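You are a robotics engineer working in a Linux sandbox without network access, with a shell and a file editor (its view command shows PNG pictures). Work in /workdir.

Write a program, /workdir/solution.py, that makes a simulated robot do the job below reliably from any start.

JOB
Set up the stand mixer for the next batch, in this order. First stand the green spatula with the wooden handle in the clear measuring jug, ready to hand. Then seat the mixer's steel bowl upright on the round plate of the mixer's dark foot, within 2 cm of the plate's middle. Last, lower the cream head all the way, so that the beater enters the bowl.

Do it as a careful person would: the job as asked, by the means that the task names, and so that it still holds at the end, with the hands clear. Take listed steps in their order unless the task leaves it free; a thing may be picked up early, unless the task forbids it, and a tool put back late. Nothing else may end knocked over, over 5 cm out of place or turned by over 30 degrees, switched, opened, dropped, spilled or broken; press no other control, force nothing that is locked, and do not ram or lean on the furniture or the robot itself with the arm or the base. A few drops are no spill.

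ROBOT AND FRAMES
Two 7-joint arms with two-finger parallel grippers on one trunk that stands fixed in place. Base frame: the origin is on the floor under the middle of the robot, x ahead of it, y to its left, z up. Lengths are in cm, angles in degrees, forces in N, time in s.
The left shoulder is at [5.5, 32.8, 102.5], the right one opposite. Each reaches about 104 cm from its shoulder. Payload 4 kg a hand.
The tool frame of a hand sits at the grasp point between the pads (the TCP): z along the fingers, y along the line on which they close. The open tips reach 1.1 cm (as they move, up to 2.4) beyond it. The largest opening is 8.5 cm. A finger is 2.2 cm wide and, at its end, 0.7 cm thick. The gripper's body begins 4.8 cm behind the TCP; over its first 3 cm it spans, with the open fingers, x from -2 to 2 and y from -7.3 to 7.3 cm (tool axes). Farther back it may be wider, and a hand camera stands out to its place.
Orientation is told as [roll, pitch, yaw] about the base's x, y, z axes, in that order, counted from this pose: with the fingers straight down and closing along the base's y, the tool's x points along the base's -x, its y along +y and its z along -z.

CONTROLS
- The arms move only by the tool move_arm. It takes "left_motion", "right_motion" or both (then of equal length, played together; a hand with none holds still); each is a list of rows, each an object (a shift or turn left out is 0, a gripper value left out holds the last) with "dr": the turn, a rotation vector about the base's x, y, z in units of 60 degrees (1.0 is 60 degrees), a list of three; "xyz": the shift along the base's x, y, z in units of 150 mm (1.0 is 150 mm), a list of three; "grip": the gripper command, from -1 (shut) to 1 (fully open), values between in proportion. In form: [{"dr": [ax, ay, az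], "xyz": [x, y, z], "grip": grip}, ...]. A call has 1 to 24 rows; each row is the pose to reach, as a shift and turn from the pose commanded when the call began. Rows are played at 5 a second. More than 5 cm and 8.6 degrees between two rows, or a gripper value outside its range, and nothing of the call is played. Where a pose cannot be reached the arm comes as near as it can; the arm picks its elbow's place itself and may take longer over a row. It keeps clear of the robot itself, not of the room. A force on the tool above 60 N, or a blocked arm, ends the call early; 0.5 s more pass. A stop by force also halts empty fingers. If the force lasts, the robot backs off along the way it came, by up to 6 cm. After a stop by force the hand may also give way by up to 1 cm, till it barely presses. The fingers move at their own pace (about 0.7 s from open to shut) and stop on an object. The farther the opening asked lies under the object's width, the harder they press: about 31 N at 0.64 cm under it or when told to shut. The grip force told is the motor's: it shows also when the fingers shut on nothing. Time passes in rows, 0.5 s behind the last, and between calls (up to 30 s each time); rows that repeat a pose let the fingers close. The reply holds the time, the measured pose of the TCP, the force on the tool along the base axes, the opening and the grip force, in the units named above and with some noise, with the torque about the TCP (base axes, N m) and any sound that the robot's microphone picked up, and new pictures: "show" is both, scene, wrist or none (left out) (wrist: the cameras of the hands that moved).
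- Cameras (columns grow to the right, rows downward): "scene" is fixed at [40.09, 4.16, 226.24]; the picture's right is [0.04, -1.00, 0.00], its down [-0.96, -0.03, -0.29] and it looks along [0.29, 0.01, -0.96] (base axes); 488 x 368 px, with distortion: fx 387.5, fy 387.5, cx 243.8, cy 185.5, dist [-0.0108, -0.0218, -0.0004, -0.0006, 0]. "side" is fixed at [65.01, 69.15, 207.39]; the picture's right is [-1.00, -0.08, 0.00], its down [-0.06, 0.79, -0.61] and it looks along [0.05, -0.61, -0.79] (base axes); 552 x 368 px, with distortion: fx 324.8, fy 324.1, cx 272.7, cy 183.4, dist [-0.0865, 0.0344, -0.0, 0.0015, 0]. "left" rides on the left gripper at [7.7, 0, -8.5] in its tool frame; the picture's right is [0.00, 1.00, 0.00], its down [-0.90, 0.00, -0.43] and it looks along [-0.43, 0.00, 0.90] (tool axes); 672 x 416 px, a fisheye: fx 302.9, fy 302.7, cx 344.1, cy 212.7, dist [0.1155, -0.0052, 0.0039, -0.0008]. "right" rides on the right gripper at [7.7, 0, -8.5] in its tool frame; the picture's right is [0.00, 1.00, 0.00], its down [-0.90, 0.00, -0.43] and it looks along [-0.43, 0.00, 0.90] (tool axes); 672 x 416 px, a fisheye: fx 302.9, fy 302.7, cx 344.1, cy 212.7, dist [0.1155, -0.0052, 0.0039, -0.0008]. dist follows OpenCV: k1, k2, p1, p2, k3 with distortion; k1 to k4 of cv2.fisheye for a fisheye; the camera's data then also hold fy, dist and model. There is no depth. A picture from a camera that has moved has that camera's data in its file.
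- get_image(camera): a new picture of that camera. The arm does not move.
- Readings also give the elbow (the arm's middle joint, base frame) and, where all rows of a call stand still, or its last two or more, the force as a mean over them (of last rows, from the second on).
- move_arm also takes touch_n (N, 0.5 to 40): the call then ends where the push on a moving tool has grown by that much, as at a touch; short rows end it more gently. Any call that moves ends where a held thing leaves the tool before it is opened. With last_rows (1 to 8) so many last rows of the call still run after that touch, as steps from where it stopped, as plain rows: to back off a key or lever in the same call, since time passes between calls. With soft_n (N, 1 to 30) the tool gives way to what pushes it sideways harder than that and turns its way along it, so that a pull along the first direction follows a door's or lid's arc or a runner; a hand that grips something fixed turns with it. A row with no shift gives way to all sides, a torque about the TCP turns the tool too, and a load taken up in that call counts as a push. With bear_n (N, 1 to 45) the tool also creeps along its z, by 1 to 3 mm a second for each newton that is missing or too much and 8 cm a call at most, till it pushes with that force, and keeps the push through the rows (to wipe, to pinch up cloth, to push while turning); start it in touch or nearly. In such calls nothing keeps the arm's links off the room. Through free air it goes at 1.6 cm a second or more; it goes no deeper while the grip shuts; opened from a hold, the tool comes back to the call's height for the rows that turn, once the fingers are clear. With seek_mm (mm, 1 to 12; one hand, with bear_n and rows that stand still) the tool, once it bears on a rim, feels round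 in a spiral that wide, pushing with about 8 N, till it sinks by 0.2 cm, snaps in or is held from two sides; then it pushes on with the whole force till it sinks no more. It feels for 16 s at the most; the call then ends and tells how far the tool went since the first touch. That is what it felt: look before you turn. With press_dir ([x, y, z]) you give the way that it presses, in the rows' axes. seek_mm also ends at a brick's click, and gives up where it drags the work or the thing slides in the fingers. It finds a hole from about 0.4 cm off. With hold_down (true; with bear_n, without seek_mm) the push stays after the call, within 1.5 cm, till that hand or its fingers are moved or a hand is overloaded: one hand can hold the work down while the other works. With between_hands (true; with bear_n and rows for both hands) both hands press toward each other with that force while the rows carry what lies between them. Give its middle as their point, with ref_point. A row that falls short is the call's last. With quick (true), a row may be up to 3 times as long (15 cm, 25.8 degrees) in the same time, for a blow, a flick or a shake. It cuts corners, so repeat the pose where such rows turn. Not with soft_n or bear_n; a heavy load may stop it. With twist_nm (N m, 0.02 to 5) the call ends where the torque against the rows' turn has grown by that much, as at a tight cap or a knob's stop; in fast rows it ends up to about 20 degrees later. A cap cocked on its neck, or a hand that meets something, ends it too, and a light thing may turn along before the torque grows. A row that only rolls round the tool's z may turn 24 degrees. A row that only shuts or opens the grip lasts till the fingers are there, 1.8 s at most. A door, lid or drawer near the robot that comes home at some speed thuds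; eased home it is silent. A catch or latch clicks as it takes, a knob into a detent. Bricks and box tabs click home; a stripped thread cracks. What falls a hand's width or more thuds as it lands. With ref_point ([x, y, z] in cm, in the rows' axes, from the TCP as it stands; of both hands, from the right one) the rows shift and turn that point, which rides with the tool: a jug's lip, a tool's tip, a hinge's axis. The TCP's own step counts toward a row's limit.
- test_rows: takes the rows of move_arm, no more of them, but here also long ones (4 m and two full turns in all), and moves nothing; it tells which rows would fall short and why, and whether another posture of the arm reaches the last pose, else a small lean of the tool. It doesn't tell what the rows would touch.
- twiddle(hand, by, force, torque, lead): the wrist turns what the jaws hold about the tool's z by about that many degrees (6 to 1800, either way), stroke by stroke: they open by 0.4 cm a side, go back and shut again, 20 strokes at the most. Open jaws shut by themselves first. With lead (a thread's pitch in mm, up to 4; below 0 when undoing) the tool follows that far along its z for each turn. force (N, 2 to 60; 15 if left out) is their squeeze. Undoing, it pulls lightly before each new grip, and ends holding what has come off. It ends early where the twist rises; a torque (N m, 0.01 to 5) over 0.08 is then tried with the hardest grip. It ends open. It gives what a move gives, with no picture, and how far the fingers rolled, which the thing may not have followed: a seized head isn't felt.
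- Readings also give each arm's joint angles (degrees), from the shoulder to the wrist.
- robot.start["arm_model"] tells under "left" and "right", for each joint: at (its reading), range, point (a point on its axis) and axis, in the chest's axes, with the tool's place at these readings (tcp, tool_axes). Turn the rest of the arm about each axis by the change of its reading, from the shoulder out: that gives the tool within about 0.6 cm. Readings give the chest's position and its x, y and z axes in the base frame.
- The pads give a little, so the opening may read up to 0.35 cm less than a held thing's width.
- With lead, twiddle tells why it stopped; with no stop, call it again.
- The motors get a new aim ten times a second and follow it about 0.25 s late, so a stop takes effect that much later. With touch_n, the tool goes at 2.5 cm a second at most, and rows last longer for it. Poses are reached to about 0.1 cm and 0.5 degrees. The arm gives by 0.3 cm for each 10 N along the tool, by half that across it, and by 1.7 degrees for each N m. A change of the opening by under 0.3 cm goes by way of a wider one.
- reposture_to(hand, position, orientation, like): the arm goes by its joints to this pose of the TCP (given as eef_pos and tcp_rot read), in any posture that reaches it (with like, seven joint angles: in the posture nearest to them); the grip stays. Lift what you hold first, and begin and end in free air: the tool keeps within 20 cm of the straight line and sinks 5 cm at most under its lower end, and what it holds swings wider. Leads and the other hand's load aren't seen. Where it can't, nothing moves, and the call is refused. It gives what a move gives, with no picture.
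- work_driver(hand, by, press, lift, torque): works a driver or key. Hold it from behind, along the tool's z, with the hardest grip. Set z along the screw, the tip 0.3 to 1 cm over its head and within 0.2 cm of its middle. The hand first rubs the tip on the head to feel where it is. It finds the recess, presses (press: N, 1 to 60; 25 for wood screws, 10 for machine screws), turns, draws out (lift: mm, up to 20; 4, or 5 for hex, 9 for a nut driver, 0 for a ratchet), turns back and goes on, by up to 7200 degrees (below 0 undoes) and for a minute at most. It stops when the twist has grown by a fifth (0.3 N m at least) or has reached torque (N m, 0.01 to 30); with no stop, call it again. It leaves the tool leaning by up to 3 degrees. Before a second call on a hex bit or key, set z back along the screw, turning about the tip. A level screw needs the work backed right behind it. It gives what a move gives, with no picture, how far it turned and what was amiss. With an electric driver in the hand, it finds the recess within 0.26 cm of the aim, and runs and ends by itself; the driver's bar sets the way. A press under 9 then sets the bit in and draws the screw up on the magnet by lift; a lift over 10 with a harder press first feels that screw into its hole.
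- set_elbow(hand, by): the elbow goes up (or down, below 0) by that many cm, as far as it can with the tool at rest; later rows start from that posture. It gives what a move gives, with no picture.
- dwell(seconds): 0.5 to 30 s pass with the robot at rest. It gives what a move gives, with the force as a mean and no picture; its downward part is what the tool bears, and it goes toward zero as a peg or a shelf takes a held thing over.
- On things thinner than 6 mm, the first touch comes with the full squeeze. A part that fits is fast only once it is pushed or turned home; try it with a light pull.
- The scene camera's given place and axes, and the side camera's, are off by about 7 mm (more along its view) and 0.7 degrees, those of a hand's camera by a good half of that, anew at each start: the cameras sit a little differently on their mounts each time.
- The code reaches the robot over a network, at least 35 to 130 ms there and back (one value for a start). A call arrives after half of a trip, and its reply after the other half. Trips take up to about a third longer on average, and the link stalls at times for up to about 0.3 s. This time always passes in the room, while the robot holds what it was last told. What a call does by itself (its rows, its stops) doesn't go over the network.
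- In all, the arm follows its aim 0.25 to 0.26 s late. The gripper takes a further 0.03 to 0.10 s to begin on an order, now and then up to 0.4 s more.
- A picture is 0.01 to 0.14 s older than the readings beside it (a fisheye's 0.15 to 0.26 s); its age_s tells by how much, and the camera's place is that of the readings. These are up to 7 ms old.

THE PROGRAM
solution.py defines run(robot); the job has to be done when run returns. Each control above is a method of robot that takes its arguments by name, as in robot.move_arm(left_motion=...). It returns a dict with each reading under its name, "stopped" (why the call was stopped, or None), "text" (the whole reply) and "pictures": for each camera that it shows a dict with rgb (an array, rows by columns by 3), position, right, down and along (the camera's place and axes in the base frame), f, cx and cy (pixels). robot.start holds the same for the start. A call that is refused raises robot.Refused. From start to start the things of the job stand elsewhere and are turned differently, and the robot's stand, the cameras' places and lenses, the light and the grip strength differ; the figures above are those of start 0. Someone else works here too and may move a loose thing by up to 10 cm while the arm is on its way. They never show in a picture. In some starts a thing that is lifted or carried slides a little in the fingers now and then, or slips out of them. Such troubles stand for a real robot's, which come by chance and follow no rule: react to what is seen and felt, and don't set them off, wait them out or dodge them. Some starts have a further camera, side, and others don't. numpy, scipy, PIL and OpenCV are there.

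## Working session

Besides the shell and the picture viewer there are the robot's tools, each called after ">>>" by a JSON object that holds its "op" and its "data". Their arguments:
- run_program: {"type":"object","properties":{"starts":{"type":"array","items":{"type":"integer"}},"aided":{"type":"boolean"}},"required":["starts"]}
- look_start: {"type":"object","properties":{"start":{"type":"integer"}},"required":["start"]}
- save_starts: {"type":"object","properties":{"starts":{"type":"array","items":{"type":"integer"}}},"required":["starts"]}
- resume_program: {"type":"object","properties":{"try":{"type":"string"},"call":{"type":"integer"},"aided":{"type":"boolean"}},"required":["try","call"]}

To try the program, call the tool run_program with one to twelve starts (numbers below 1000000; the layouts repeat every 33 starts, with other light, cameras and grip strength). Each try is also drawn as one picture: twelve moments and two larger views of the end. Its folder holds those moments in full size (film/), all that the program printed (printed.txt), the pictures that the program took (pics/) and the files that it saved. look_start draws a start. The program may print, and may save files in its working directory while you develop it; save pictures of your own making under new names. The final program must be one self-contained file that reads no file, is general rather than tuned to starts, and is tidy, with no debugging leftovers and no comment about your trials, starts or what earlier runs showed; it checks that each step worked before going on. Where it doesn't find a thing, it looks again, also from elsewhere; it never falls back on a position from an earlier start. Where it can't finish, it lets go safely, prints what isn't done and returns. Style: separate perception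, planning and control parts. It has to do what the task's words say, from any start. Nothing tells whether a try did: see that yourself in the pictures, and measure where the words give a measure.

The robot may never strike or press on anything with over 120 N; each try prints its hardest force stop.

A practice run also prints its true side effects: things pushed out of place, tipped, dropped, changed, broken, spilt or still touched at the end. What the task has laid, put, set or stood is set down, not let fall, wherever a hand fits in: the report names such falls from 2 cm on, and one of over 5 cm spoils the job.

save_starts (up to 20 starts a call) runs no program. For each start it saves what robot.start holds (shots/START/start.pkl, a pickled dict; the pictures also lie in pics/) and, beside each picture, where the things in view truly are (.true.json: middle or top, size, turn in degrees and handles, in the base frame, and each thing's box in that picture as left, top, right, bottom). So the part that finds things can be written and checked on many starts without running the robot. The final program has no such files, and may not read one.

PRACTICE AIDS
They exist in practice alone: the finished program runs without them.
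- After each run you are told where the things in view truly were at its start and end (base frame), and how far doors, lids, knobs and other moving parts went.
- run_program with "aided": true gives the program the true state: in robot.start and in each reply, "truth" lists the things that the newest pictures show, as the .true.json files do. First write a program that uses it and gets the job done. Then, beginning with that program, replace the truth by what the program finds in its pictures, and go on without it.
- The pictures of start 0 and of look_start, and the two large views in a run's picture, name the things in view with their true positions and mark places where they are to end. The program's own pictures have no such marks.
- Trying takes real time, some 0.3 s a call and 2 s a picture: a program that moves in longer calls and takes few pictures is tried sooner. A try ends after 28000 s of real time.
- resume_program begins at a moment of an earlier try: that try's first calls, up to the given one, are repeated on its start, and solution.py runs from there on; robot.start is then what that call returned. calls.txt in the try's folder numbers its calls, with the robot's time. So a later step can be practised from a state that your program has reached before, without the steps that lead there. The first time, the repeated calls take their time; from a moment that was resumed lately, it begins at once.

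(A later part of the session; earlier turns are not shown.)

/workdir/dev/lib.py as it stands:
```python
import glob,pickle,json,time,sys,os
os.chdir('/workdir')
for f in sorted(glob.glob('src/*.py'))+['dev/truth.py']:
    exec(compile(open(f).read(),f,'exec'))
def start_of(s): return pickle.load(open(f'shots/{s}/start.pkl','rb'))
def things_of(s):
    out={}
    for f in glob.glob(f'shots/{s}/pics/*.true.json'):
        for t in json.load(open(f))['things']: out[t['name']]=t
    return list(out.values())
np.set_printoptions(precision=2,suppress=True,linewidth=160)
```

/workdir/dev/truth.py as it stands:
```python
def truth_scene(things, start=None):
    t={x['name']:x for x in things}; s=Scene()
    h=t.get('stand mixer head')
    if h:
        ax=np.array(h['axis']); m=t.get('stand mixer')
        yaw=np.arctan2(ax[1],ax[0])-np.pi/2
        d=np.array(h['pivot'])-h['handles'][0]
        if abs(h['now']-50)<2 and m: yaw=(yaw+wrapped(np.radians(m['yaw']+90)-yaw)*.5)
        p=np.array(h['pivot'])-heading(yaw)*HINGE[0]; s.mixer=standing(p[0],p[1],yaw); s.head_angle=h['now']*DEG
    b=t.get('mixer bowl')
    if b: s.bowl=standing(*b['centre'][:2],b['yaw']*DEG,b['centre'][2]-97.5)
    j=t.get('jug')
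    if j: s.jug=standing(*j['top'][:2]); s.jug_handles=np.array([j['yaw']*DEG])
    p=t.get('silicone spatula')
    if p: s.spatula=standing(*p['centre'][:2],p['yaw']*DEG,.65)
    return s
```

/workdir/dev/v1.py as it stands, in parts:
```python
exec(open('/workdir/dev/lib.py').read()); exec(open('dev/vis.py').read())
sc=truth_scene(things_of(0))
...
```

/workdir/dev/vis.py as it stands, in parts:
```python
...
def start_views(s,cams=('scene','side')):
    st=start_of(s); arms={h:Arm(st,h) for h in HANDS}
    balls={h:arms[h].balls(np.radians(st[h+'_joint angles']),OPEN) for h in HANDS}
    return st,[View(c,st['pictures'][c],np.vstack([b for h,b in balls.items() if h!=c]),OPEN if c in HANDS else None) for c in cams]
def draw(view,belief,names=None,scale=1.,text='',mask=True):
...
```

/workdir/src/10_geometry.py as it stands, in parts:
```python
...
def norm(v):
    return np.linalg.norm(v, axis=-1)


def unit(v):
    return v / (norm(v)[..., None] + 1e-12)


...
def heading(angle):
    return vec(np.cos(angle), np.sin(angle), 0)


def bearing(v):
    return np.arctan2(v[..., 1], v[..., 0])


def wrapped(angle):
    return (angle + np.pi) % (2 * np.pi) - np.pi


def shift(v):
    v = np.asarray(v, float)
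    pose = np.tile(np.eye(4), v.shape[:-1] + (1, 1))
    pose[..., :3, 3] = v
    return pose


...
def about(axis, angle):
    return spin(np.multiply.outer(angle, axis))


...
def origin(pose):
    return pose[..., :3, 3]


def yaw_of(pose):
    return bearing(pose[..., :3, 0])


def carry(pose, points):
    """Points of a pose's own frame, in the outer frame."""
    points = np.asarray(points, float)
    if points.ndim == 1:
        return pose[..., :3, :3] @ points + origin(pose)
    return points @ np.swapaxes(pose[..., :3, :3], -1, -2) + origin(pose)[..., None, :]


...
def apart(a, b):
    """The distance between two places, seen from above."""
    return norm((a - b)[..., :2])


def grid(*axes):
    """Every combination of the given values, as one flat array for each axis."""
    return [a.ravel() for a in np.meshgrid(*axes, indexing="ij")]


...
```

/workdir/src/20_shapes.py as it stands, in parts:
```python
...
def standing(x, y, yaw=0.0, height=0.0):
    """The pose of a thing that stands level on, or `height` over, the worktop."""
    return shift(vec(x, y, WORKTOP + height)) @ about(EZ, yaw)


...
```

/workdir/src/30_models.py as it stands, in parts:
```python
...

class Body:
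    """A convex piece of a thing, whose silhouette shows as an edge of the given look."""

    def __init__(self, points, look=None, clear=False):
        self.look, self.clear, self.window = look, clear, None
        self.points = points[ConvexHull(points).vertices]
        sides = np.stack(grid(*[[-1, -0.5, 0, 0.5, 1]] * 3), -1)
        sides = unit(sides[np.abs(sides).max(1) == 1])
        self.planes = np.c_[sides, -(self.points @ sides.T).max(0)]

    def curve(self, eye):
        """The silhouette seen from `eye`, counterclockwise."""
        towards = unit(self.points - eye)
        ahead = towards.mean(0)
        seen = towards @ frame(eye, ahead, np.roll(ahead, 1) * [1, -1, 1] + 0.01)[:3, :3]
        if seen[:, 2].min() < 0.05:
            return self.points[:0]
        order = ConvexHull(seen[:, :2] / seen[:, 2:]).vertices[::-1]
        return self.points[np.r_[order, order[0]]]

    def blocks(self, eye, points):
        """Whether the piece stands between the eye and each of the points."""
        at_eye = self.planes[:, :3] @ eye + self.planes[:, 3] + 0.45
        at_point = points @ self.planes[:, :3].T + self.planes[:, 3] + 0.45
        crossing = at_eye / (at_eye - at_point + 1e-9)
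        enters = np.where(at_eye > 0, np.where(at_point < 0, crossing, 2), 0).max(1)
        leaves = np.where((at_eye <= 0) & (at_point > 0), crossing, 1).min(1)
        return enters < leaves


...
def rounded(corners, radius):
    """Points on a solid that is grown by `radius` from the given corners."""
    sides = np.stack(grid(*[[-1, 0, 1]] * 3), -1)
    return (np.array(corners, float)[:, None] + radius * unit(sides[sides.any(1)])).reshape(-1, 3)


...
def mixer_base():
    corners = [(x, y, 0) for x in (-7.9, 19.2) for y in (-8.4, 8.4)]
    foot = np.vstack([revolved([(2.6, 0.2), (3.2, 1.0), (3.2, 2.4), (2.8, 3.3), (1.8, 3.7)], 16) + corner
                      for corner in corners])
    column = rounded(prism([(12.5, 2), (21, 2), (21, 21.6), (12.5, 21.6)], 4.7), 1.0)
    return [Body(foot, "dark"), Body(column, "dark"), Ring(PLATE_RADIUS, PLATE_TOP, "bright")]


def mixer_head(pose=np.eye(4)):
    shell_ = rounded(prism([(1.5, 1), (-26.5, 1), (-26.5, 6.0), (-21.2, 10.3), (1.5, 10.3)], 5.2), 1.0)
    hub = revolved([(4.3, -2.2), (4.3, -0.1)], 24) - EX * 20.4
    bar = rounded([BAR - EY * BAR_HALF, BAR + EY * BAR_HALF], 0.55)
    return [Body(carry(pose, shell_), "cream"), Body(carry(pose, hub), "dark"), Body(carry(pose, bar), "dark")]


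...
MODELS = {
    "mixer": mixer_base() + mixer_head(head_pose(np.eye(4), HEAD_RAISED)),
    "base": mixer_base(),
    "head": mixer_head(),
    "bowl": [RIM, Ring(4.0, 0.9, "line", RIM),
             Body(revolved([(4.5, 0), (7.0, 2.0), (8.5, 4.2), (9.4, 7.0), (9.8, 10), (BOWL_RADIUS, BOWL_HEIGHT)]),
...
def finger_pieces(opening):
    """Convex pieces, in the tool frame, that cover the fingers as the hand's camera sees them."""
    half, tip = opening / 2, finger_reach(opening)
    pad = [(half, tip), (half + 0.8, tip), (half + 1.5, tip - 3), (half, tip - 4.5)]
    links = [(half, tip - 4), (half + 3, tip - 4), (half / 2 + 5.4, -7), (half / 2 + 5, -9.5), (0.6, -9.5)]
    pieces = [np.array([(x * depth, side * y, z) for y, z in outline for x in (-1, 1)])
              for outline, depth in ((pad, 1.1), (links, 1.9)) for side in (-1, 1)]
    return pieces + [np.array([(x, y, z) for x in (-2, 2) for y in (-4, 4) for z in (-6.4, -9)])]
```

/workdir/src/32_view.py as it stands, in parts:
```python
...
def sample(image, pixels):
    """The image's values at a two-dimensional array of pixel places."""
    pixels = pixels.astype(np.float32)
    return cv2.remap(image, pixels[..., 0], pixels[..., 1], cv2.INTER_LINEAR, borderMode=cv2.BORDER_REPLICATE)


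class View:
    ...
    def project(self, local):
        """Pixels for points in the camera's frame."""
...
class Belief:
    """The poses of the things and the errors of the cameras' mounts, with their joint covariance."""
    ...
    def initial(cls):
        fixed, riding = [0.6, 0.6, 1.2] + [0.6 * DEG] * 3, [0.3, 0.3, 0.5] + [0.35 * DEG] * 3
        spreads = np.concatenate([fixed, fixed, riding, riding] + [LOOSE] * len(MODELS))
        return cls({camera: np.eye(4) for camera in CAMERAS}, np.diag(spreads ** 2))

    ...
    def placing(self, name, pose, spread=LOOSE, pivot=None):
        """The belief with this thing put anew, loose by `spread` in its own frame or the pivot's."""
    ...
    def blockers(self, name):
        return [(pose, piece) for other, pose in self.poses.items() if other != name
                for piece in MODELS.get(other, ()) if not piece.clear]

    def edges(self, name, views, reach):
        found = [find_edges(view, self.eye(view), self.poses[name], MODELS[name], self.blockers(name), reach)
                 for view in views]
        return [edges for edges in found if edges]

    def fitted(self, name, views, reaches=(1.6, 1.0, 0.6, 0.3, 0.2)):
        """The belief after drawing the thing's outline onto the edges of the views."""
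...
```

View /workdir/dev/t.png

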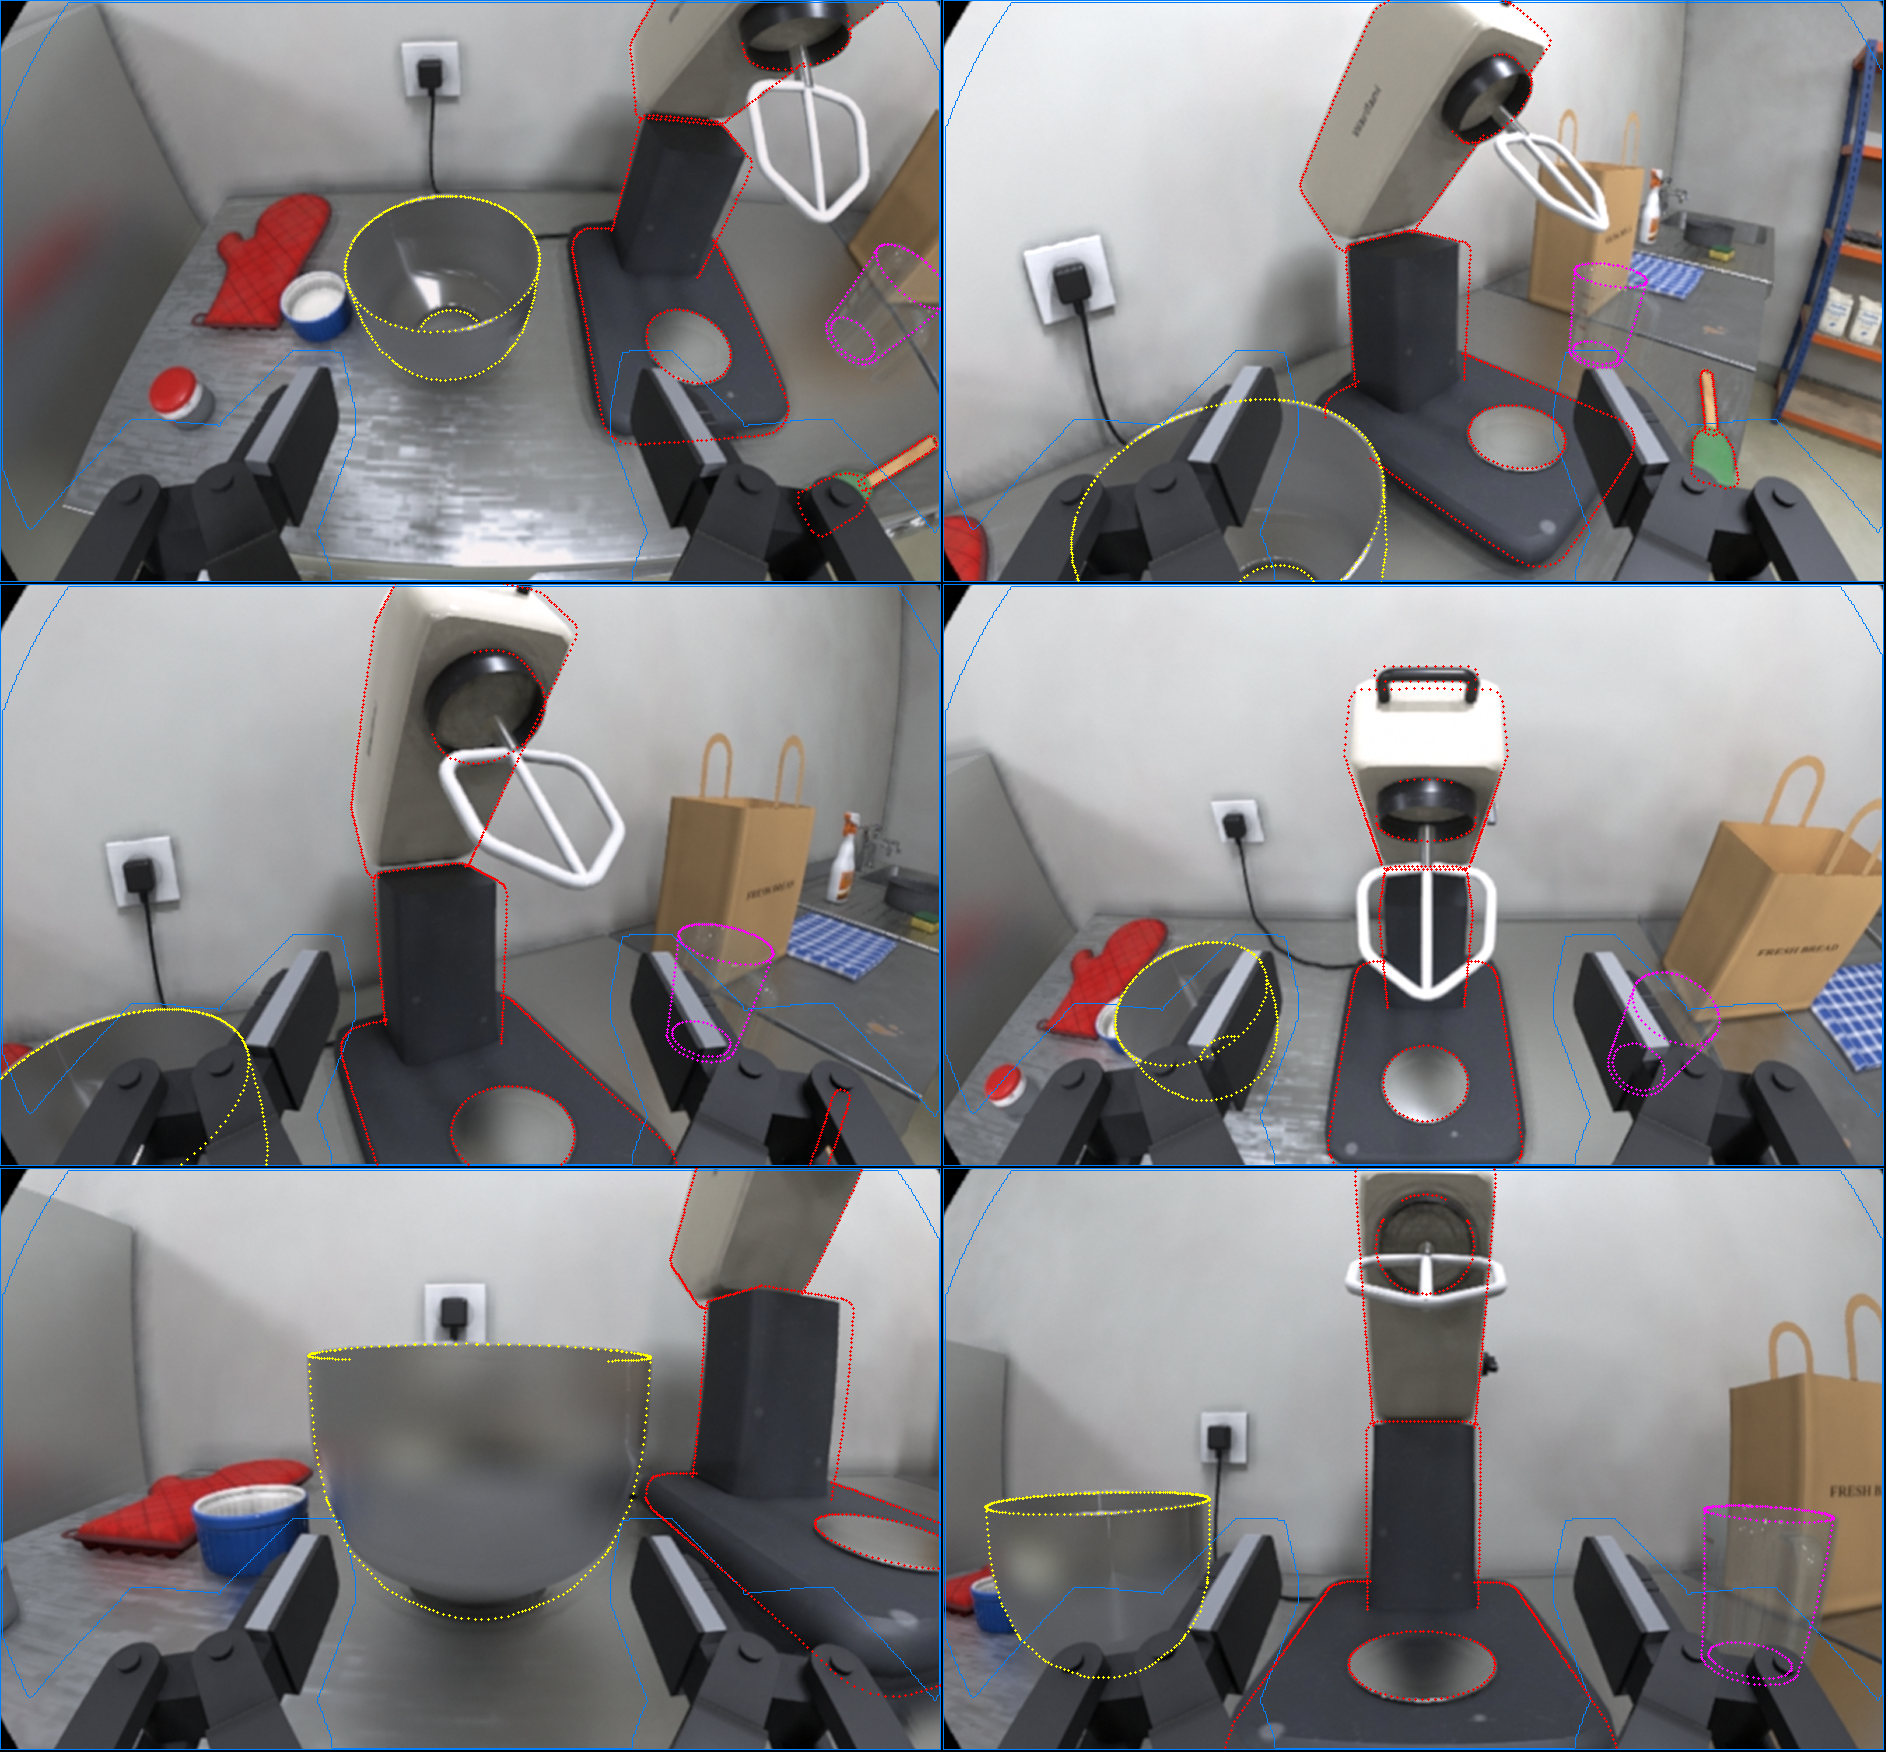

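```bash
cd /workdir && python - <<'E'
p='dev/truth.py'; s=open(p).read()
s=s.replace("s.bowl=standing(*b['centre'][:2],b['yaw']*DEG,b['centre'][2]-97.5)","s.bowl=standing(*b['centre'][:2],b['yaw']*DEG,b['centre'][2]-97.5)@shift(-EX*1.85)")
open(p,'w').write(s)
p='src/30_models.py'; s=open(p).read()
s=s.replace('''    def __init__(self, points, look=None, clear=False):
        self.look, self.clear, self.window = look, clear, None
        self.points = points[ConvexHull(points).vertices]
        sides = np.stack(grid(*[[-1, -0.5, 0, 0.5, 1]] * 3), -1)
        sides = unit(sides[np.abs(sides).max(1) == 1])
        self.planes = np.c_[sides, -(self.points @ sides.T).max(0)]
''','''    def __init__(self, points, look, clear=False, pose=np.eye(4)):
        self.look, self.clear, self.window = look, clear, None
        self.points = carry(pose, points[ConvexHull(points).vertices])
        sides = AROUND @ pose[:3, :3].T
        self.planes = np.c_[sides, -(self.points @ sides.T).max(0)]
''')
s=s.replace('''class Body:''','''AROUND = unit(np.array([side for side in itertools.product((-1, 0, 1), repeat=3) if any(side)]))


class Body:''')
s=s.replace('''    sides = np.stack(grid(*[[-1, 0, 1]] * 3), -1)
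    return (np.array(corners, float)[:, None] + radius * unit(sides[sides.any(1)])).reshape(-1, 3)''','''    return (np.array(corners, float)[:, None] + radius * AROUND).reshape(-1, 3)''')
s=s.replace('''[Body(carry(pose, shell_), "cream"), Body(carry(pose, hub), "dark"), Body(carry(pose, bar), "dark")]''','''[Body(housing, "cream", pose=pose), Body(hub, "dark", pose=pose), Body(bar, "dark", pose=pose)]''').replace("shell_ =","housing =")
s=s.replace("[(12.5, 2), (21, 2), (21, 21.6), (12.5, 21.6)], 4.7)","[(13.5, 2), (21, 2), (21, 21.6), (13.5, 21.6)], 4.4)")
s=s.replace("links = [(half, tip - 4), (half + 3, tip - 4), (half / 2 + 5.4, -7), (half / 2 + 5, -9.5), (0.6, -9.5)]","links = [(half + 0.2, tip - 4.6), (half + 2.6, tip - 4.9), (half / 2 + 4, -7), (half / 2 + 4, -9.5), (0.6, -9.5)]").replace("(links, 1.9)","(links, 1.6)")
open(p,'w').write(s)
E
cat > src/34_search.py <<'E'


# ======================================================================================
# Perception: searching
# ======================================================================================

@dataclass
class Patch:
    """A rectangle of places on the worktop, on which pictures are laid out flat."""
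    low: np.ndarray
    high: np.ndarray
    step: float
    border: float       # the maps reach this much farther than the places

    def places(self, height=0.0, padded=False):
        pad = self.pad if padded else 0
        x, y = (low + self.step * np.arange(-pad, int((high - low) / self.step) + pad)
                for low, high in zip(self.low[:2], self.high[:2]))
        return vec(x[:, None], y, WORKTOP + height)

    @property
    def pad(self):
        return int(self.border / self.step) + 1

    def flatten(self, belief, name, view, image, height):
        """The image as it lies at this height, and where that level is in plain view."""
        eye, places = belief.eye(view), self.places(height, padded=True)
        local = (places - origin(eye)) @ eye[:3, :3]
        pixels = view.project(local)
        stride = max(1, int(1 / self.step))
        coarse = places[::stride, ::stride]
        seen = (sample(view.free, pixels) * (local[..., 2] > 2))[::stride, ::stride] > 0.5
        for pose, piece in belief.blockers(name):
            seen[seen] = ~piece.blocks(carry(inv(pose), origin(eye)), carry(inv(pose), coarse[seen]))
        seen = np.kron(seen, np.ones((stride, stride), np.float32))[:len(places), :places.shape[1]]
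        return sample(image, pixels), seen

    def offset(self, padded, point):
        """For each place, the map's value at that offset from it."""
        i, j = self.pad + np.round(point[:2] / self.step).astype(int)
        return padded[i:len(padded) + i - 2 * self.pad, j:padded.shape[1] + j - 2 * self.pad]

    def peaks(self, score, count, radius=3.0):
        """Indices of the best local maxima."""
        top = np.argwhere((score == ndimage.maximum_filter(score, int(2 * radius / self.step) + 1)) & (score > 0))
        return [tuple(index) for index in top[np.argsort(-score[tuple(top.T)])[:count]]]


def frame_points(low, high, height, spacing=4.0):
    """Points along the sides of a level rectangle."""
    corners = np.array([low, (high[0], low[1]), high, (low[0], high[1]), low], float)
    points = np.vstack([np.linspace(a, b, max(int(norm(b - a) / spacing), 1), endpoint=False)
                        for a, b in zip(corners, corners[1:])])
    return vec(*points.T, height)


def greenness(view):
    return np.clip(view.green / 0.1 - 1, -1, 1)


def brownness(view):
    return np.clip(view.brown / 0.12 - 1, -1, 1)


def darkness(view):
    return view.dark


# Points of a thing, the colour that they should have (or lack, with a weight below 0), and a weight.
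PATTERNS = {
    "mixer": [(frame_points((-9, -9.5), (20, 9.5), 3), darkness, 1.0),
              (frame_points((-14, -14.5), (25.5, 14.5), 1), darkness, -1.0),
              (frame_points((-2, -2), (2, 2), 3), darkness, -0.15),
              (frame_points((15, -2), (19, 2), 14), darkness, 0.2),
              (frame_points((15, -3), (21, 3), 33), darkness, -0.3),
              (frame_points((7, -3), (13, 3), 43), darkness, -0.3)],
    "spatula": [(frame_points((6, -1.5), (12, 1.5), 0.6, 1.5), greenness, 1.0),
                (frame_points((1, -4.5), (15.5, 4.5), 0.6, 3), greenness, -0.5),
                (vec(np.arange(-12, 2.5, 1.5), 0, 0.6), brownness, 0.8),
                (frame_points((-15.5, -2.8), (1, 2.8), 0.6, 3), brownness, -0.3)],
    "bag": [(frame_points((-5.5, -11.5), (5.5, 11.5), height), brownness, 0.5) for height in (2, 28)]
           + [(frame_points((-10, -16), (10, 16), height), brownness, -0.15) for height in (2, 28)],
}


def pattern_votes(belief, name, views, low, high, count):
    """Poses at which the views show the thing's pattern of colours, the best first, with their scores."""
    patch = Patch(low, high, 0.75 if name == "spatula" else 1.25, 32)
    maps = {}
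    for points, colour, _ in PATTERNS[name]:
        if (colour, points[0, 2]) not in maps:
            flats = [patch.flatten(belief, name, view, colour(view), points[0, 2]) for view in views]
            seen = sum(seen for _, seen in flats)
            maps[colour, points[0, 2]] = ((sum(flat * seen for flat, seen in flats) - 0.2 * (seen == 0))
                                          / np.maximum(seen, 1)).astype(np.float32)
    yaws = np.arange(0, 360, 6) * DEG
    scores = np.array([sum(weight / len(points) * sum(patch.offset(maps[colour, point[2]], point)
                                                      for point in carry(about(EZ, yaw), points))
                           for points, colour, weight in PATTERNS[name]) for yaw in yaws])
    scores /= sum(abs(weight) for _, _, weight in PATTERNS[name])
    places, score = patch.places(SPATULA_MID if name == "spatula" else 0), scores.max(0)
    score[norm(places[..., :2]) < 38] = 0
    return [(shift(places[at]) @ about(EZ, yaws[scores[(slice(None), *at)].argmax()]), score[at])
            for at in patch.peaks(score, count)]


def ring_map(patch, belief, name, view, ring):
    """For each place, how clearly the view shows this ring of a thing that stands there."""
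    blur = 0.4 * patch.step * view.picture["f"] / norm(origin(view.nominal) - (patch.low + patch.high) / 2)
    flat, seen = patch.flatten(belief, name, view, cv2.GaussianBlur(view.light, (0, 0), max(blur, 0.1)), ring.height)
    dx, dy, dxx, dxy, dyy = (ndimage.gaussian_filter(flat, 1.0, order)
                             for order in ((1, 0), (0, 1), (2, 0), (1, 1), (0, 2)))
    slope = 0 if ring.look == "thread" else 0.7
    energy = slope * (dx * dx + dy * dy) + dxx * dxx + dyy * dyy
    floor = 0.5 * cv2.GaussianBlur(energy, (0, 0), 1.5 / patch.step) + 0.006 ** 2
    crossing = []
    for c, s, _ in heading(np.arange(12) * 15 * DEG):
        power = slope * (c * dx + s * dy) ** 2 + (c * c * dxx + 2 * c * s * dxy + s * s * dyy) ** 2
        crossing.append(power / (power + floor) * seen)
    total = 0
    for step in range(48):
        sector = (step + 1) // 2
        point = heading(step * 7.5 * DEG) * ring.radius
        total = total + patch.offset(crossing[sector % 12], point) - patch.offset(crossing[(sector + 6) % 12], point)
    return total / 48


def ring_votes(belief, name, views, low, high, count, height=0.0):
    """Poses at which the views show the rings of the bowl or the jug, the best first, with their scores."""
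    patch = Patch(low, high, 0.3 if name == "jug" else 0.5, 11)
    rings = [replace(piece, height=piece.height + height) for piece in MODELS[name] if isinstance(piece, Ring)]
    places, score = patch.places(height), 0
    for view in views:
        first, second = (ring_map(patch, belief, name, view, ring) for ring in rings)
        here = ndimage.maximum_filter(first + 0.7 * ndimage.maximum_filter(second, 3), 3)
        score = score + np.maximum(here, 0) ** 2
    score = np.sqrt(score)
    for other, radius in (("bowl", 13), ("mixer", 14)):
        if other != name and other in belief.poses and not height:
            score[apart(places, origin(belief.poses[other])) < radius] = 0
    score[norm(places[..., :2]) < 38] = 0
    return [(shift(places[at]), score[at]) for at in patch.peaks(score, count)]


def front_edge(belief, views):
    """The worktop's front edge: the clearest long line that has the things behind it."""
    things = np.array([origin(belief.poses[name]) for name in ("mixer", "bowl", "jug") if name in belief.poses])
    middle = things[0]
    patch = Patch(middle - 90, middle + 90, 0.6, 0)
    flats = [patch.flatten(belief, "", view, view.light, 0) for view in views]
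    slopes = [(*(ndimage.gaussian_filter(flat, 1.2, order) for order in ((1, 0), (0, 1))), seen)
              for flat, seen in flats]
    corner, best = patch.places(padded=True)[0, 0], (-np.inf, None)
    for yaw in bearing(middle) + np.arange(-60, 61, 1.5) * DEG:
        across, along = heading(yaw), heading(yaw + np.pi / 2)
        depths = np.arange(36, max((things @ across).min() - 4, 37), 0.6)
        line = depths[:, None, None] * across + (middle @ along + np.arange(-55, 56, 2))[:, None] * along
        cells = (line - corner)[..., 1::-1] / patch.step
        score = 0
        for dx, dy, seen in slopes:
            step, cross = (sample((dx * v[0] + dy * v[1]).astype(np.float32), cells) for v in (across, along))
            clear = (np.tanh(np.abs(step) / 0.03) - np.tanh(np.abs(cross) / 0.03)) * sample(seen, cells)
            score = score + ndimage.maximum_filter1d(clear.mean(1), 3)
        if score.max() > best[0]:
            best = score.max(), standing(*(across * depths[score.argmax()])[:2], yaw)
    return best[1]
E
cat > dev/v2.py <<'E'
exec(open('/workdir/dev/lib.py').read()); exec(open('dev/vis.py').read())
LOW,HIGH=vec(-20,-125,90),vec(115,125,90)
cams=tuple(sys.argv[1].split(','))
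ims=[]
for s in (list(map(int,sys.argv[2:])) or range(23)):
    st,views=start_views(s,cams); sc=truth_scene(things_of(s)); b=Belief.initial(); line=f'{s:2d}'
    for n in ('mixer','bag','bowl','spatula','jug'):
        t=time.time()
        c=(ring_votes if n in('bowl','jug') else pattern_votes)(b,n,views,LOW,HIGH,6); t=time.time()-t
        T=getattr(sc,n)
        if T is None:
            line+=f' | bag '+(f'{origin(c[0][0])[:2].round()} {yaw_of(c[0][0])/DEG%180:.0f} {c[0][1]:.2f}' if c else '-')
            if c and c[0][1]>.3: b=b.placing(n,c[0][0]).fitted(n,views)
            continue
        ok=[i for i,(p,v) in enumerate(c) if apart(origin(p),origin(T))<4 and (n in('bowl','jug') or abs(wrapped(yaw_of(p)-yaw_of(T)))<.3)]
        other=max([v for i,(p,v) in enumerate(c) if i not in ok]+[0])
        if ok:
            b=b.placing(n,c[ok[0]][0]).fitted(n,views)
            line+=f' | {n[:3]} r{ok[0]} {c[ok[0]][1]:.2f}/{other:.2f} e{apart(origin(b.poses[n]),origin(T)):.1f} s'+','.join('%.2f'%e.support.mean() for e in b.edges(n,views,.2))
        else: line+=f' | {n[:3]} MISS {other:.2f}'
        line+=' %.1fs'%t
    if 'mixer' in b.poses:
        e=front_edge(b,views); line+=f' | edge {norm(origin(e)[:2]):.0f} {yaw_of(e)/DEG:.0f}'
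    print(line,flush=True)
    ims.append(draw(views[0],b,text=str(s),scale=.8))
cv2.imwrite('dev/t.png',tiles(ims,5))
E
python dev/v2.py scene,side > /tmp/a.txt & python dev/v2.py scene; wait; echo; cat /tmp/a.txt
```

```text
Traceback (most recent call last):
  File "/workdir/dev/v2.py", line 9, in <module>
    c=(ring_votes if n in('bowl','jug') else pattern_votes)(b,n,views,LOW,HIGH,6); t=time.time()-t
  File "src/34_search.py", line 97, in pattern_votes
    scores = np.array([sum(weight / len(points) * sum(patch.offset(maps[colour, point[2]], point)
                       ~~~^^^^^^^^^^^^^^^^^^^^^^^^^^^^^^^^^^^^^^^^^^^^^^^^^^^^^^^^^^^^^^^^^^^^^^^
  File "src/34_search.py", line 97, in <genexpr>
    scores = np.array([sum(weight / len(points) * sum(patch.offset(maps[colour, point[2]], point)
                                                  ~~~^^^^^^^^^^^^^^^^^^^^^^^^^^^^^^^^^^^^^^^^^^^^
  File "src/34_search.py", line 97, in <genexpr>
    scores = np.array([sum(weight / len(points) * sum(patch.offset(maps[colour, point[2]], point)
                                                                   ~~~~^^^^^^^^^^^^^^^^^^
KeyError: (<function darkness at 0x7fe22a9204a0>, np.float64(2.9999999999999996))
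Traceback (most recent call last):
  File "/workdir/dev/v2.py", line 9, in <module>
    c=(ring_votes if n in('bowl','jug') else pattern_votes)(b,n,views,LOW,HIGH,6); t=time.time()-t
  File "src/34_search.py", line 97, in pattern_votes
    scores = np.array([sum(weight / len(points) * sum(patch.offset(maps[colour, point[2]], point)
                       ~~~^^^^^^^^^^^^^^^^^^^^^^^^^^^^^^^^^^^^^^^^^^^^^^^^^^^^^^^^^^^^^^^^^^^^^^^
  File "src/34_search.py", line 97, in <genexpr>
    scores = np.array([sum(weight / len(points) * sum(patch.offset(maps[colour, point[2]], point)
                                                  ~~~^^^^^^^^^^^^^^^^^^^^^^^^^^^^^^^^^^^^^^^^^^^^
  File "src/34_search.py", line 97, in <genexpr>
    scores = np.array([sum(weight / len(points) * sum(patch.offset(maps[colour, point[2]], point)
                                                                   ~~~~^^^^^^^^^^^^^^^^^^
KeyError: (<function darkness at 0x7fc2270e04a0>, np.float64(2.9999999999999996))
```

```bash
cd /workdir && sed -i 's/sum(patch.offset(maps\[colour, point\[2\]\], point)/sum(patch.offset(maps[colour, points[0, 2]], point)/' src/34_search.py
export OMP_NUM_THREADS=1 OPENBLAS_NUM_THREADS=1; python dev/v2.py scene,side > /tmp/a.txt & python dev/v2.py scene; wait; echo; cat /tmp/a.txt
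```

```text
 0 | mix r0 0.82/0.59 e1.3 s0.45 0.3s | bag [ 94. -51.] 174 0.80 | bow r0 1.07/0.00 e1.5 s0.51 0.6s | spa r0 0.95/0.38 e0.5 s0.72 1.0s | jug r0 0.67/0.00 e1.1 s0.44 1.4s | edge 53 1
 1 | mix r0 0.62/0.50 e1.5 s0.37 0.3s | bag - | bow r0 0.78/0.00 e1.8 s0.43 0.4s | spa r0 0.66/0.40 e2.3 s0.50 0.6s | jug r0 0.90/0.00 e2.0 s0.34 1.3s | edge 46 -2
 2 | mix r0 0.58/0.56 e2.1 s0.49 0.3s | bag [ 91. -55.] 168 0.67 | bow r0 1.09/0.00 e1.0 s0.56 0.5s | spa r0 0.89/0.45 e2.0 s0.52 0.8s | jug r0 0.99/0.00 e2.2 s0.53 1.4s | edge 53 -1
 3 | mix r0 0.73/0.64 e1.0 s0.41 0.3s | bag [ 86. -55.] 0 0.77 | bow r0 1.10/0.00 e0.3 s0.51 0.6s | spa r0 0.97/0.39 e1.6 s0.64 0.8s | jug MISS 0.55 1.5s | edge 49 -2
 4 | mix MISS 0.44 0.3s | bag [ 85. -55.] 0 0.54 | bow r0 1.09/0.00 e1.5 s0.62 0.4s | spa r0 0.86/0.38 e2.0 s0.63 0.5s | jug MISS 0.71 1.3s
 5 | mix MISS 0.49 0.3s | bag [ 95. -58.] 0 0.85 | bow r0 1.12/0.00 e2.4 s0.60 0.4s | spa r0 0.59/0.36 e2.3 s0.48 0.6s | jug r0 0.89/0.00 e1.7 s0.43 1.4s
 6 | mix r0 0.55/0.54 e1.5 s0.37 0.3s | bag [ 94. -55.] 0 0.43 | bow r0 1.10/0.00 e1.6 s0.61 0.5s | spa r0 0.99/0.41 e1.0 s0.73 0.7s | jug r0 0.65/0.00 e1.4 s0.29 1.6s | edge 53 1
 7 | mix r2 0.39/0.41 e1.5 s0.48 0.3s | bag [ 82. -44.] 0 0.18 | bow r0 0.70/0.00 e3.1 s0.54 0.5s | spa r0 0.35/0.33 e2.4 s0.37 0.7s | jug r0 0.87/0.00 e1.5 s0.35 1.5s | edge 44 -1
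 8 | mix r0 0.83/0.60 e0.9 s0.47 0.4s | bag [ 94. -44.] 90 0.53 | bow r0 0.47/0.00 e0.3 s0.35 0.7s | spa r0 0.76/0.43 e1.5 s0.59 1.7s | jug MISS 0.43 1.7s | edge 48 -0
 9 | mix MISS 0.50 0.3s | bag [ 92. -59.] 0 0.60 | bow r0 0.99/0.00 e2.6 s0.54 0.4s | spa r0 0.49/0.32 e3.3 s0.38 0.6s | jug r0 0.71/0.00 e3.0 s0.29 1.3s
10 | mix r0 0.81/0.61 e3.4 s0.53 0.3s | bag [  22. -104.] 138 0.78 | bow MISS 0.68 0.8s | spa r0 0.73/0.38 e1.1 s0.58 1.5s | jug r0 0.69/0.00 e1.9 s0.36 1.7s | edge 50 -47
11 | mix r0 0.66/0.59 e1.6 s0.45 0.3s | bag [ 92. -56.] 174 0.78 | bow r0 1.15/0.00 e1.0 s0.55 0.5s | spa r0 0.88/0.37 e1.0 s0.71 0.9s | jug r0 0.71/0.00 e1.4 s0.34 1.5s | edge 52 0
12 | mix r0 0.60/0.48 e0.8 s0.41 0.3s | bag [ 94. -56.] 0 0.66 | bow r0 1.08/0.00 e1.9 s0.49 0.6s | spa r0 0.89/0.38 e1.6 s0.65 0.9s | jug r0 0.84/0.00 e1.7 s0.30 1.4s | edge 55 1
13 | mix r0 0.68/0.56 e2.0 s0.40 0.3s | bag [ 96. -48.] 66 0.32 | bow r0 0.96/0.00 e1.5 s0.47 0.5s | spa r0 0.83/0.41 e1.5 s0.63 0.7s | jug r0 0.99/0.00 e1.8 s0.44 1.4s | edge 54 -0
14 | mix r0 0.78/0.56 e0.7 s0.46 0.3s | bag [ 95. -52.] 0 0.79 | bow r0 0.97/0.00 e0.8 s0.54 0.5s | spa r0 0.87/0.41 e0.7 s0.69 1.0s | jug r0 0.81/0.00 e0.0 s0.32 1.3s | edge 53 1
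15 | mix r0 0.63/0.53 e0.8 s0.41 0.3s | bag [ 86. -56.] 0 0.51 | bow r0 1.16/0.00 e0.7 s0.56 0.5s | spa r0 1.00/0.46 e0.7 s0.65 0.7s | jug r0 0.67/0.00 e0.9 s0.40 1.5s | edge 48 -1
16 | mix MISS 0.47 0.3s | bag [ 91. -60.] 0 0.59 | bow r0 1.03/0.00 e2.0 s0.48 0.4s | spa r0 0.32/0.22 e1.9 s0.31 0.5s | jug r0 0.90/0.00 e2.0 s0.26 1.2s
17 | mix r0 0.66/0.52 e0.7 s0.44 0.3s | bag [ 91. -55.] 0 0.71 | bow r0 0.95/0.00 e1.0 s0.53 0.4s | spa r0 0.96/0.49 e1.7 s0.69 0.8s | jug r0 0.96/0.00 e1.2 s0.45 1.3s | edge 53 -2
18 | mix MISS 0.52 0.2s | bag [ 94. -56.] 0 0.70 | bow r0 1.03/0.00 e2.0 s0.60 0.3s | spa r0 0.49/0.27 e2.2 s0.44 0.5s | jug r0 0.85/0.00 e1.7 s0.34 1.3s
19 | mix MISS 0.44 0.3s | bag [ 94. -55.] 174 0.60 | bow r0 1.05/0.00 e1.4 s0.55 0.4s | spa r0 0.80/0.33 e1.2 s0.60 0.5s | jug r0 1.01/0.00 e0.7 s0.36 1.4s
20 | mix r0 0.58/0.53 e0.7 s0.55 0.3s | bag [ 89. -59.] 0 0.57 | bow r0 0.80/0.00 e1.7 s0.50 0.6s | spa r0 0.65/0.43 e2.6 s0.54 1.1s | jug MISS 0.80 1.6s | edge 52 0
21 | mix r0 0.44/0.43 e2.6 s0.35 0.4s | bag [ 95. -55.] 0 0.76 | bow r0 1.01/0.00 e1.1 s0.52 0.6s | spa r0 0.55/0.35 e1.9 s0.39 1.0s | jug MISS 0.81 1.5s | edge 55 1
22 | mix MISS 0.46 0.3s | bag [ 85. -55.] 0 0.66 | bow r0 1.06/0.00 e2.2 s0.57 0.4s | spa r0 0.59/0.40 e2.4 s0.39 0.5s | jug r0 0.94/0.00 e1.8 s0.29 1.2s

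 0 | mix r0 0.75/0.54 e1.0 s0.45,0.45 0.3s | bag [ 94. -51.] 174 0.81 | bow r0 1.47/0.77 e0.5 s0.49,0.51 1.2s | spa r0 0.94/0.46 e0.3 s0.71,0.67 2.0s | jug r3 0.72/0.85 e0.7 s0.41,0.08 2.8s | edge 55 -1
 1 | mix r0 0.64/0.47 e1.0 s0.37,0.46 0.4s | bag [ 89. -56.] 174 0.76 | bow r0 1.06/0.00 e1.0 s0.41,0.51 1.1s | spa r0 0.76/0.53 e1.1 s0.48,0.62 1.4s | jug r0 1.04/0.94 e1.7 s0.29,0.37 2.9s | edge 47 -1
 2 | mix r0 0.58/0.49 e1.6 s0.51,0.51 0.4s | bag [ 91. -56.] 0 0.78 | bow r0 1.41/0.72 e0.7 s0.55,0.43 1.3s | spa r0 0.91/0.47 e1.4 s0.54,0.57 1.9s | jug r0 1.09/0.88 e1.6 s0.50,0.13 2.9s | edge 53 0
 3 | mix r0 0.75/0.53 e0.8 s0.40,0.52 0.4s | bag [ 88. -55.] 0 0.77 | bow r0 1.17/0.46 e0.6 s0.51,0.50 1.2s | spa r0 0.94/0.37 e0.5 s0.63,0.60 2.0s | jug r0 0.76/0.00 e0.4 s0.30,0.34 3.5s | edge 50 -1
 4 | mix r0 0.57/0.50 e0.4 s0.36,0.43 0.4s | bag [ 85. -55.] 0 0.48 | bow r0 1.12/0.54 e0.7 s0.54,0.19 1.3s | spa r0 0.56/0.25 e0.3 s0.63,0.36 2.0s | jug r2 0.66/0.74 e0.3 s0.23,0.17 3.3s | edge 44 1
 5 | mix r0 0.60/0.52 e0.9 s0.47,0.46 0.3s | bag [ 92. -58.] 0 0.86 | bow r0 1.18/0.72 e0.4 s0.61,0.40 1.1s | spa r0 0.60/0.37 e0.4 s0.46,0.49 1.9s | jug r0 1.16/0.00 e0.8 s0.42,0.31 3.2s | edge 54 -2
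 6 | mix r0 0.60/0.45 e1.3 s0.36,0.62 0.3s | bag [ 94. -58.] 0 0.81 | bow r0 1.23/0.49 e1.4 s0.58,0.44 1.1s | spa r0 0.91/0.42 e0.6 s0.72,0.71 1.6s | jug r0 0.77/0.54 e0.9 s0.29,0.30 2.7s | edge 53 0
 7 | mix r0 0.51/0.51 e0.6 s0.47,0.47 0.3s | bag [ 85. -49.] 0 0.78 | bow r0 1.09/0.72 e1.7 s0.52,0.49 1.1s | spa r0 0.62/0.48 e1.6 s0.38,0.66 1.6s | jug r0 0.98/0.90 e0.9 s0.41,0.22 2.9s | edge 45 -1
 8 | mix r0 0.74/0.58 e1.8 s0.48,0.60 0.3s | bag [ 88. -52.] 0 0.79 | bow r0 0.60/0.53 e1.3 s0.33,0.39 1.3s | spa r0 0.81/0.40 e0.7 s0.56,0.65 2.2s | jug MISS 0.48 3.1s | edge 49 -1
 9 | mix r0 0.57/0.46 e0.5 s0.43,0.51 0.4s | bag [ 92. -56.] 168 0.60 | bow r0 1.00/0.63 e2.3 s0.44,0.16 1.1s | spa r0 0.64/0.37 e0.6 s0.32,0.58 1.8s | jug r0 0.74/0.71 e0.5 s0.28,0.24 3.3s | edge 55 1
10 | mix r0 0.55/0.52 e1.6 s0.51,0.49 0.4s | bag [  21. -104.] 132 0.79 | bow r0 1.15/0.72 e1.1 s0.40,0.50 1.4s | spa r0 0.84/0.42 e0.7 s0.59,0.66 2.4s | jug r1 0.71/0.94 e0.4 s0.35,0.29 3.2s | edge 50 -45
11 | mix r0 0.74/0.54 e1.7 s0.47,0.50 0.3s | bag [ 92. -56.] 174 0.79 | bow r0 1.19/0.54 e0.9 s0.52,0.25 1.0s | spa r0 0.85/0.37 e0.6 s0.71,0.68 1.7s | jug r0 0.78/0.65 e0.9 s0.35,0.30 2.8s | edge 53 -0
12 | mix r0 0.69/0.46 e1.0 s0.42,0.45 0.3s | bag [ 94. -56.] 0 0.79 | bow r0 1.24/0.79 e1.1 s0.51,0.33 1.0s | spa r0 0.83/0.38 e0.3 s0.66,0.57 1.6s | jug r0 1.04/0.00 e0.3 s0.33,0.29 2.4s | edge 55 0
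13 | mix r0 0.65/0.52 e1.7 s0.42,0.54 0.3s | bag [ 92. -52.] 174 0.77 | bow r0 1.28/0.64 e1.0 s0.44,0.54 1.0s | spa r0 0.81/0.49 e1.0 s0.63,0.69 1.3s | jug r0 1.14/0.92 e0.8 s0.40,0.30 2.2s | edge 52 -1
14 | mix r0 0.75/0.55 e0.7 s0.45,0.51 0.2s | bag [ 95. -51.] 174 0.78 | bow r0 1.12/0.00 e0.6 s0.53,0.49 0.7s | spa r0 0.92/0.41 e0.3 s0.69,0.69 1.4s | jug r1 0.86/0.90 e0.6 s0.34,0.20 2.1s | edge 53 1
15 | mix r0 0.71/0.47 e1.1 s0.40,0.52 0.3s | bag [ 88. -56.] 0 0.75 | bow r0 1.19/0.48 e0.6 s0.56,0.24 0.8s | spa r0 0.87/0.41 e0.4 s0.66,0.67 1.3s | jug r0 0.68/0.54 e0.3 s0.34,0.18 2.2s | edge 49 0
16 | mix r0 0.56/0.51 e1.2 s0.37,0.47 0.3s | bag [ 91. -62.] 0 0.79 | bow r0 1.41/0.72 e0.5 s0.47,0.48 1.0s | spa r0 0.65/0.31 e0.8 s0.31,0.59 1.4s | jug r0 0.99/0.00 e1.2 s0.27,0.22 2.6s | edge 49 1
17 | mix r0 0.64/0.53 e0.9 s0.43,0.53 0.3s | bag [ 95. -58.] 0 0.77 | bow r0 1.37/0.65 e0.9 s0.52,0.51 1.0s | spa r0 0.94/0.51 e1.5 s0.69,0.66 1.6s | jug r0 1.06/0.90 e1.3 s0.46,0.16 2.5s | edge 53 -0
18 | mix r0 0.55/0.45 e1.5 s0.44,0.49 0.3s | bag [ 92. -56.] 0 0.71 | bow r0 1.15/0.53 e1.4 s0.60,0.39 1.0s | spa r0 0.74/0.31 e1.3 s0.41,0.68 1.5s | jug r0 0.93/0.74 e0.6 s0.32,0.07 2.6s | edge 55 -0
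19 | mix r0 0.60/0.52 e1.8 s0.47,0.51 0.2s | bag [ 94. -56.] 6 0.55 | bow r0 1.13/0.70 e0.9 s0.52,0.31 0.8s | spa r0 0.64/0.37 e1.0 s0.58,0.36 1.6s | jug r0 1.12/0.68 e1.2 s0.37,0.23 2.4s | edge 54 -0
20 | mix r0 0.61/0.60 e0.7 s0.57,0.61 0.2s | bag [ 91. -60.] 0 0.78 | bow r0 0.91/0.58 e0.9 s0.48,0.31 0.8s | spa r0 0.63/0.39 e1.8 s0.54,0.54 1.6s | jug r2 0.70/0.92 e1.0 s0.38,0.26 2.3s | edge 50 -0
21 | mix r0 0.60/0.47 e0.4 s0.46,0.47 0.2s | bag [ 94. -56.] 0 0.85 | bow r0 1.14/0.71 e0.8 s0.52,0.27 0.9s | spa r0 0.58/0.36 e1.0 s0.39,0.59 1.3s | jug r1 0.67/0.91 e1.4 s0.22,0.32 2.4s | edge 53 1
22 | mix r2 0.51/0.54 e1.0 s0.37,0.57 0.2s | bag [ 85. -55.] 0 0.79 | bow r0 1.13/0.56 e2.1 s0.52,0.31 0.7s | spa r0 0.71/0.38 e1.7 s0.38,0.66 1.2s | jug r0 0.99/0.68 e1.4 s0.26,0.06 2.0s | edge 46 -0
```

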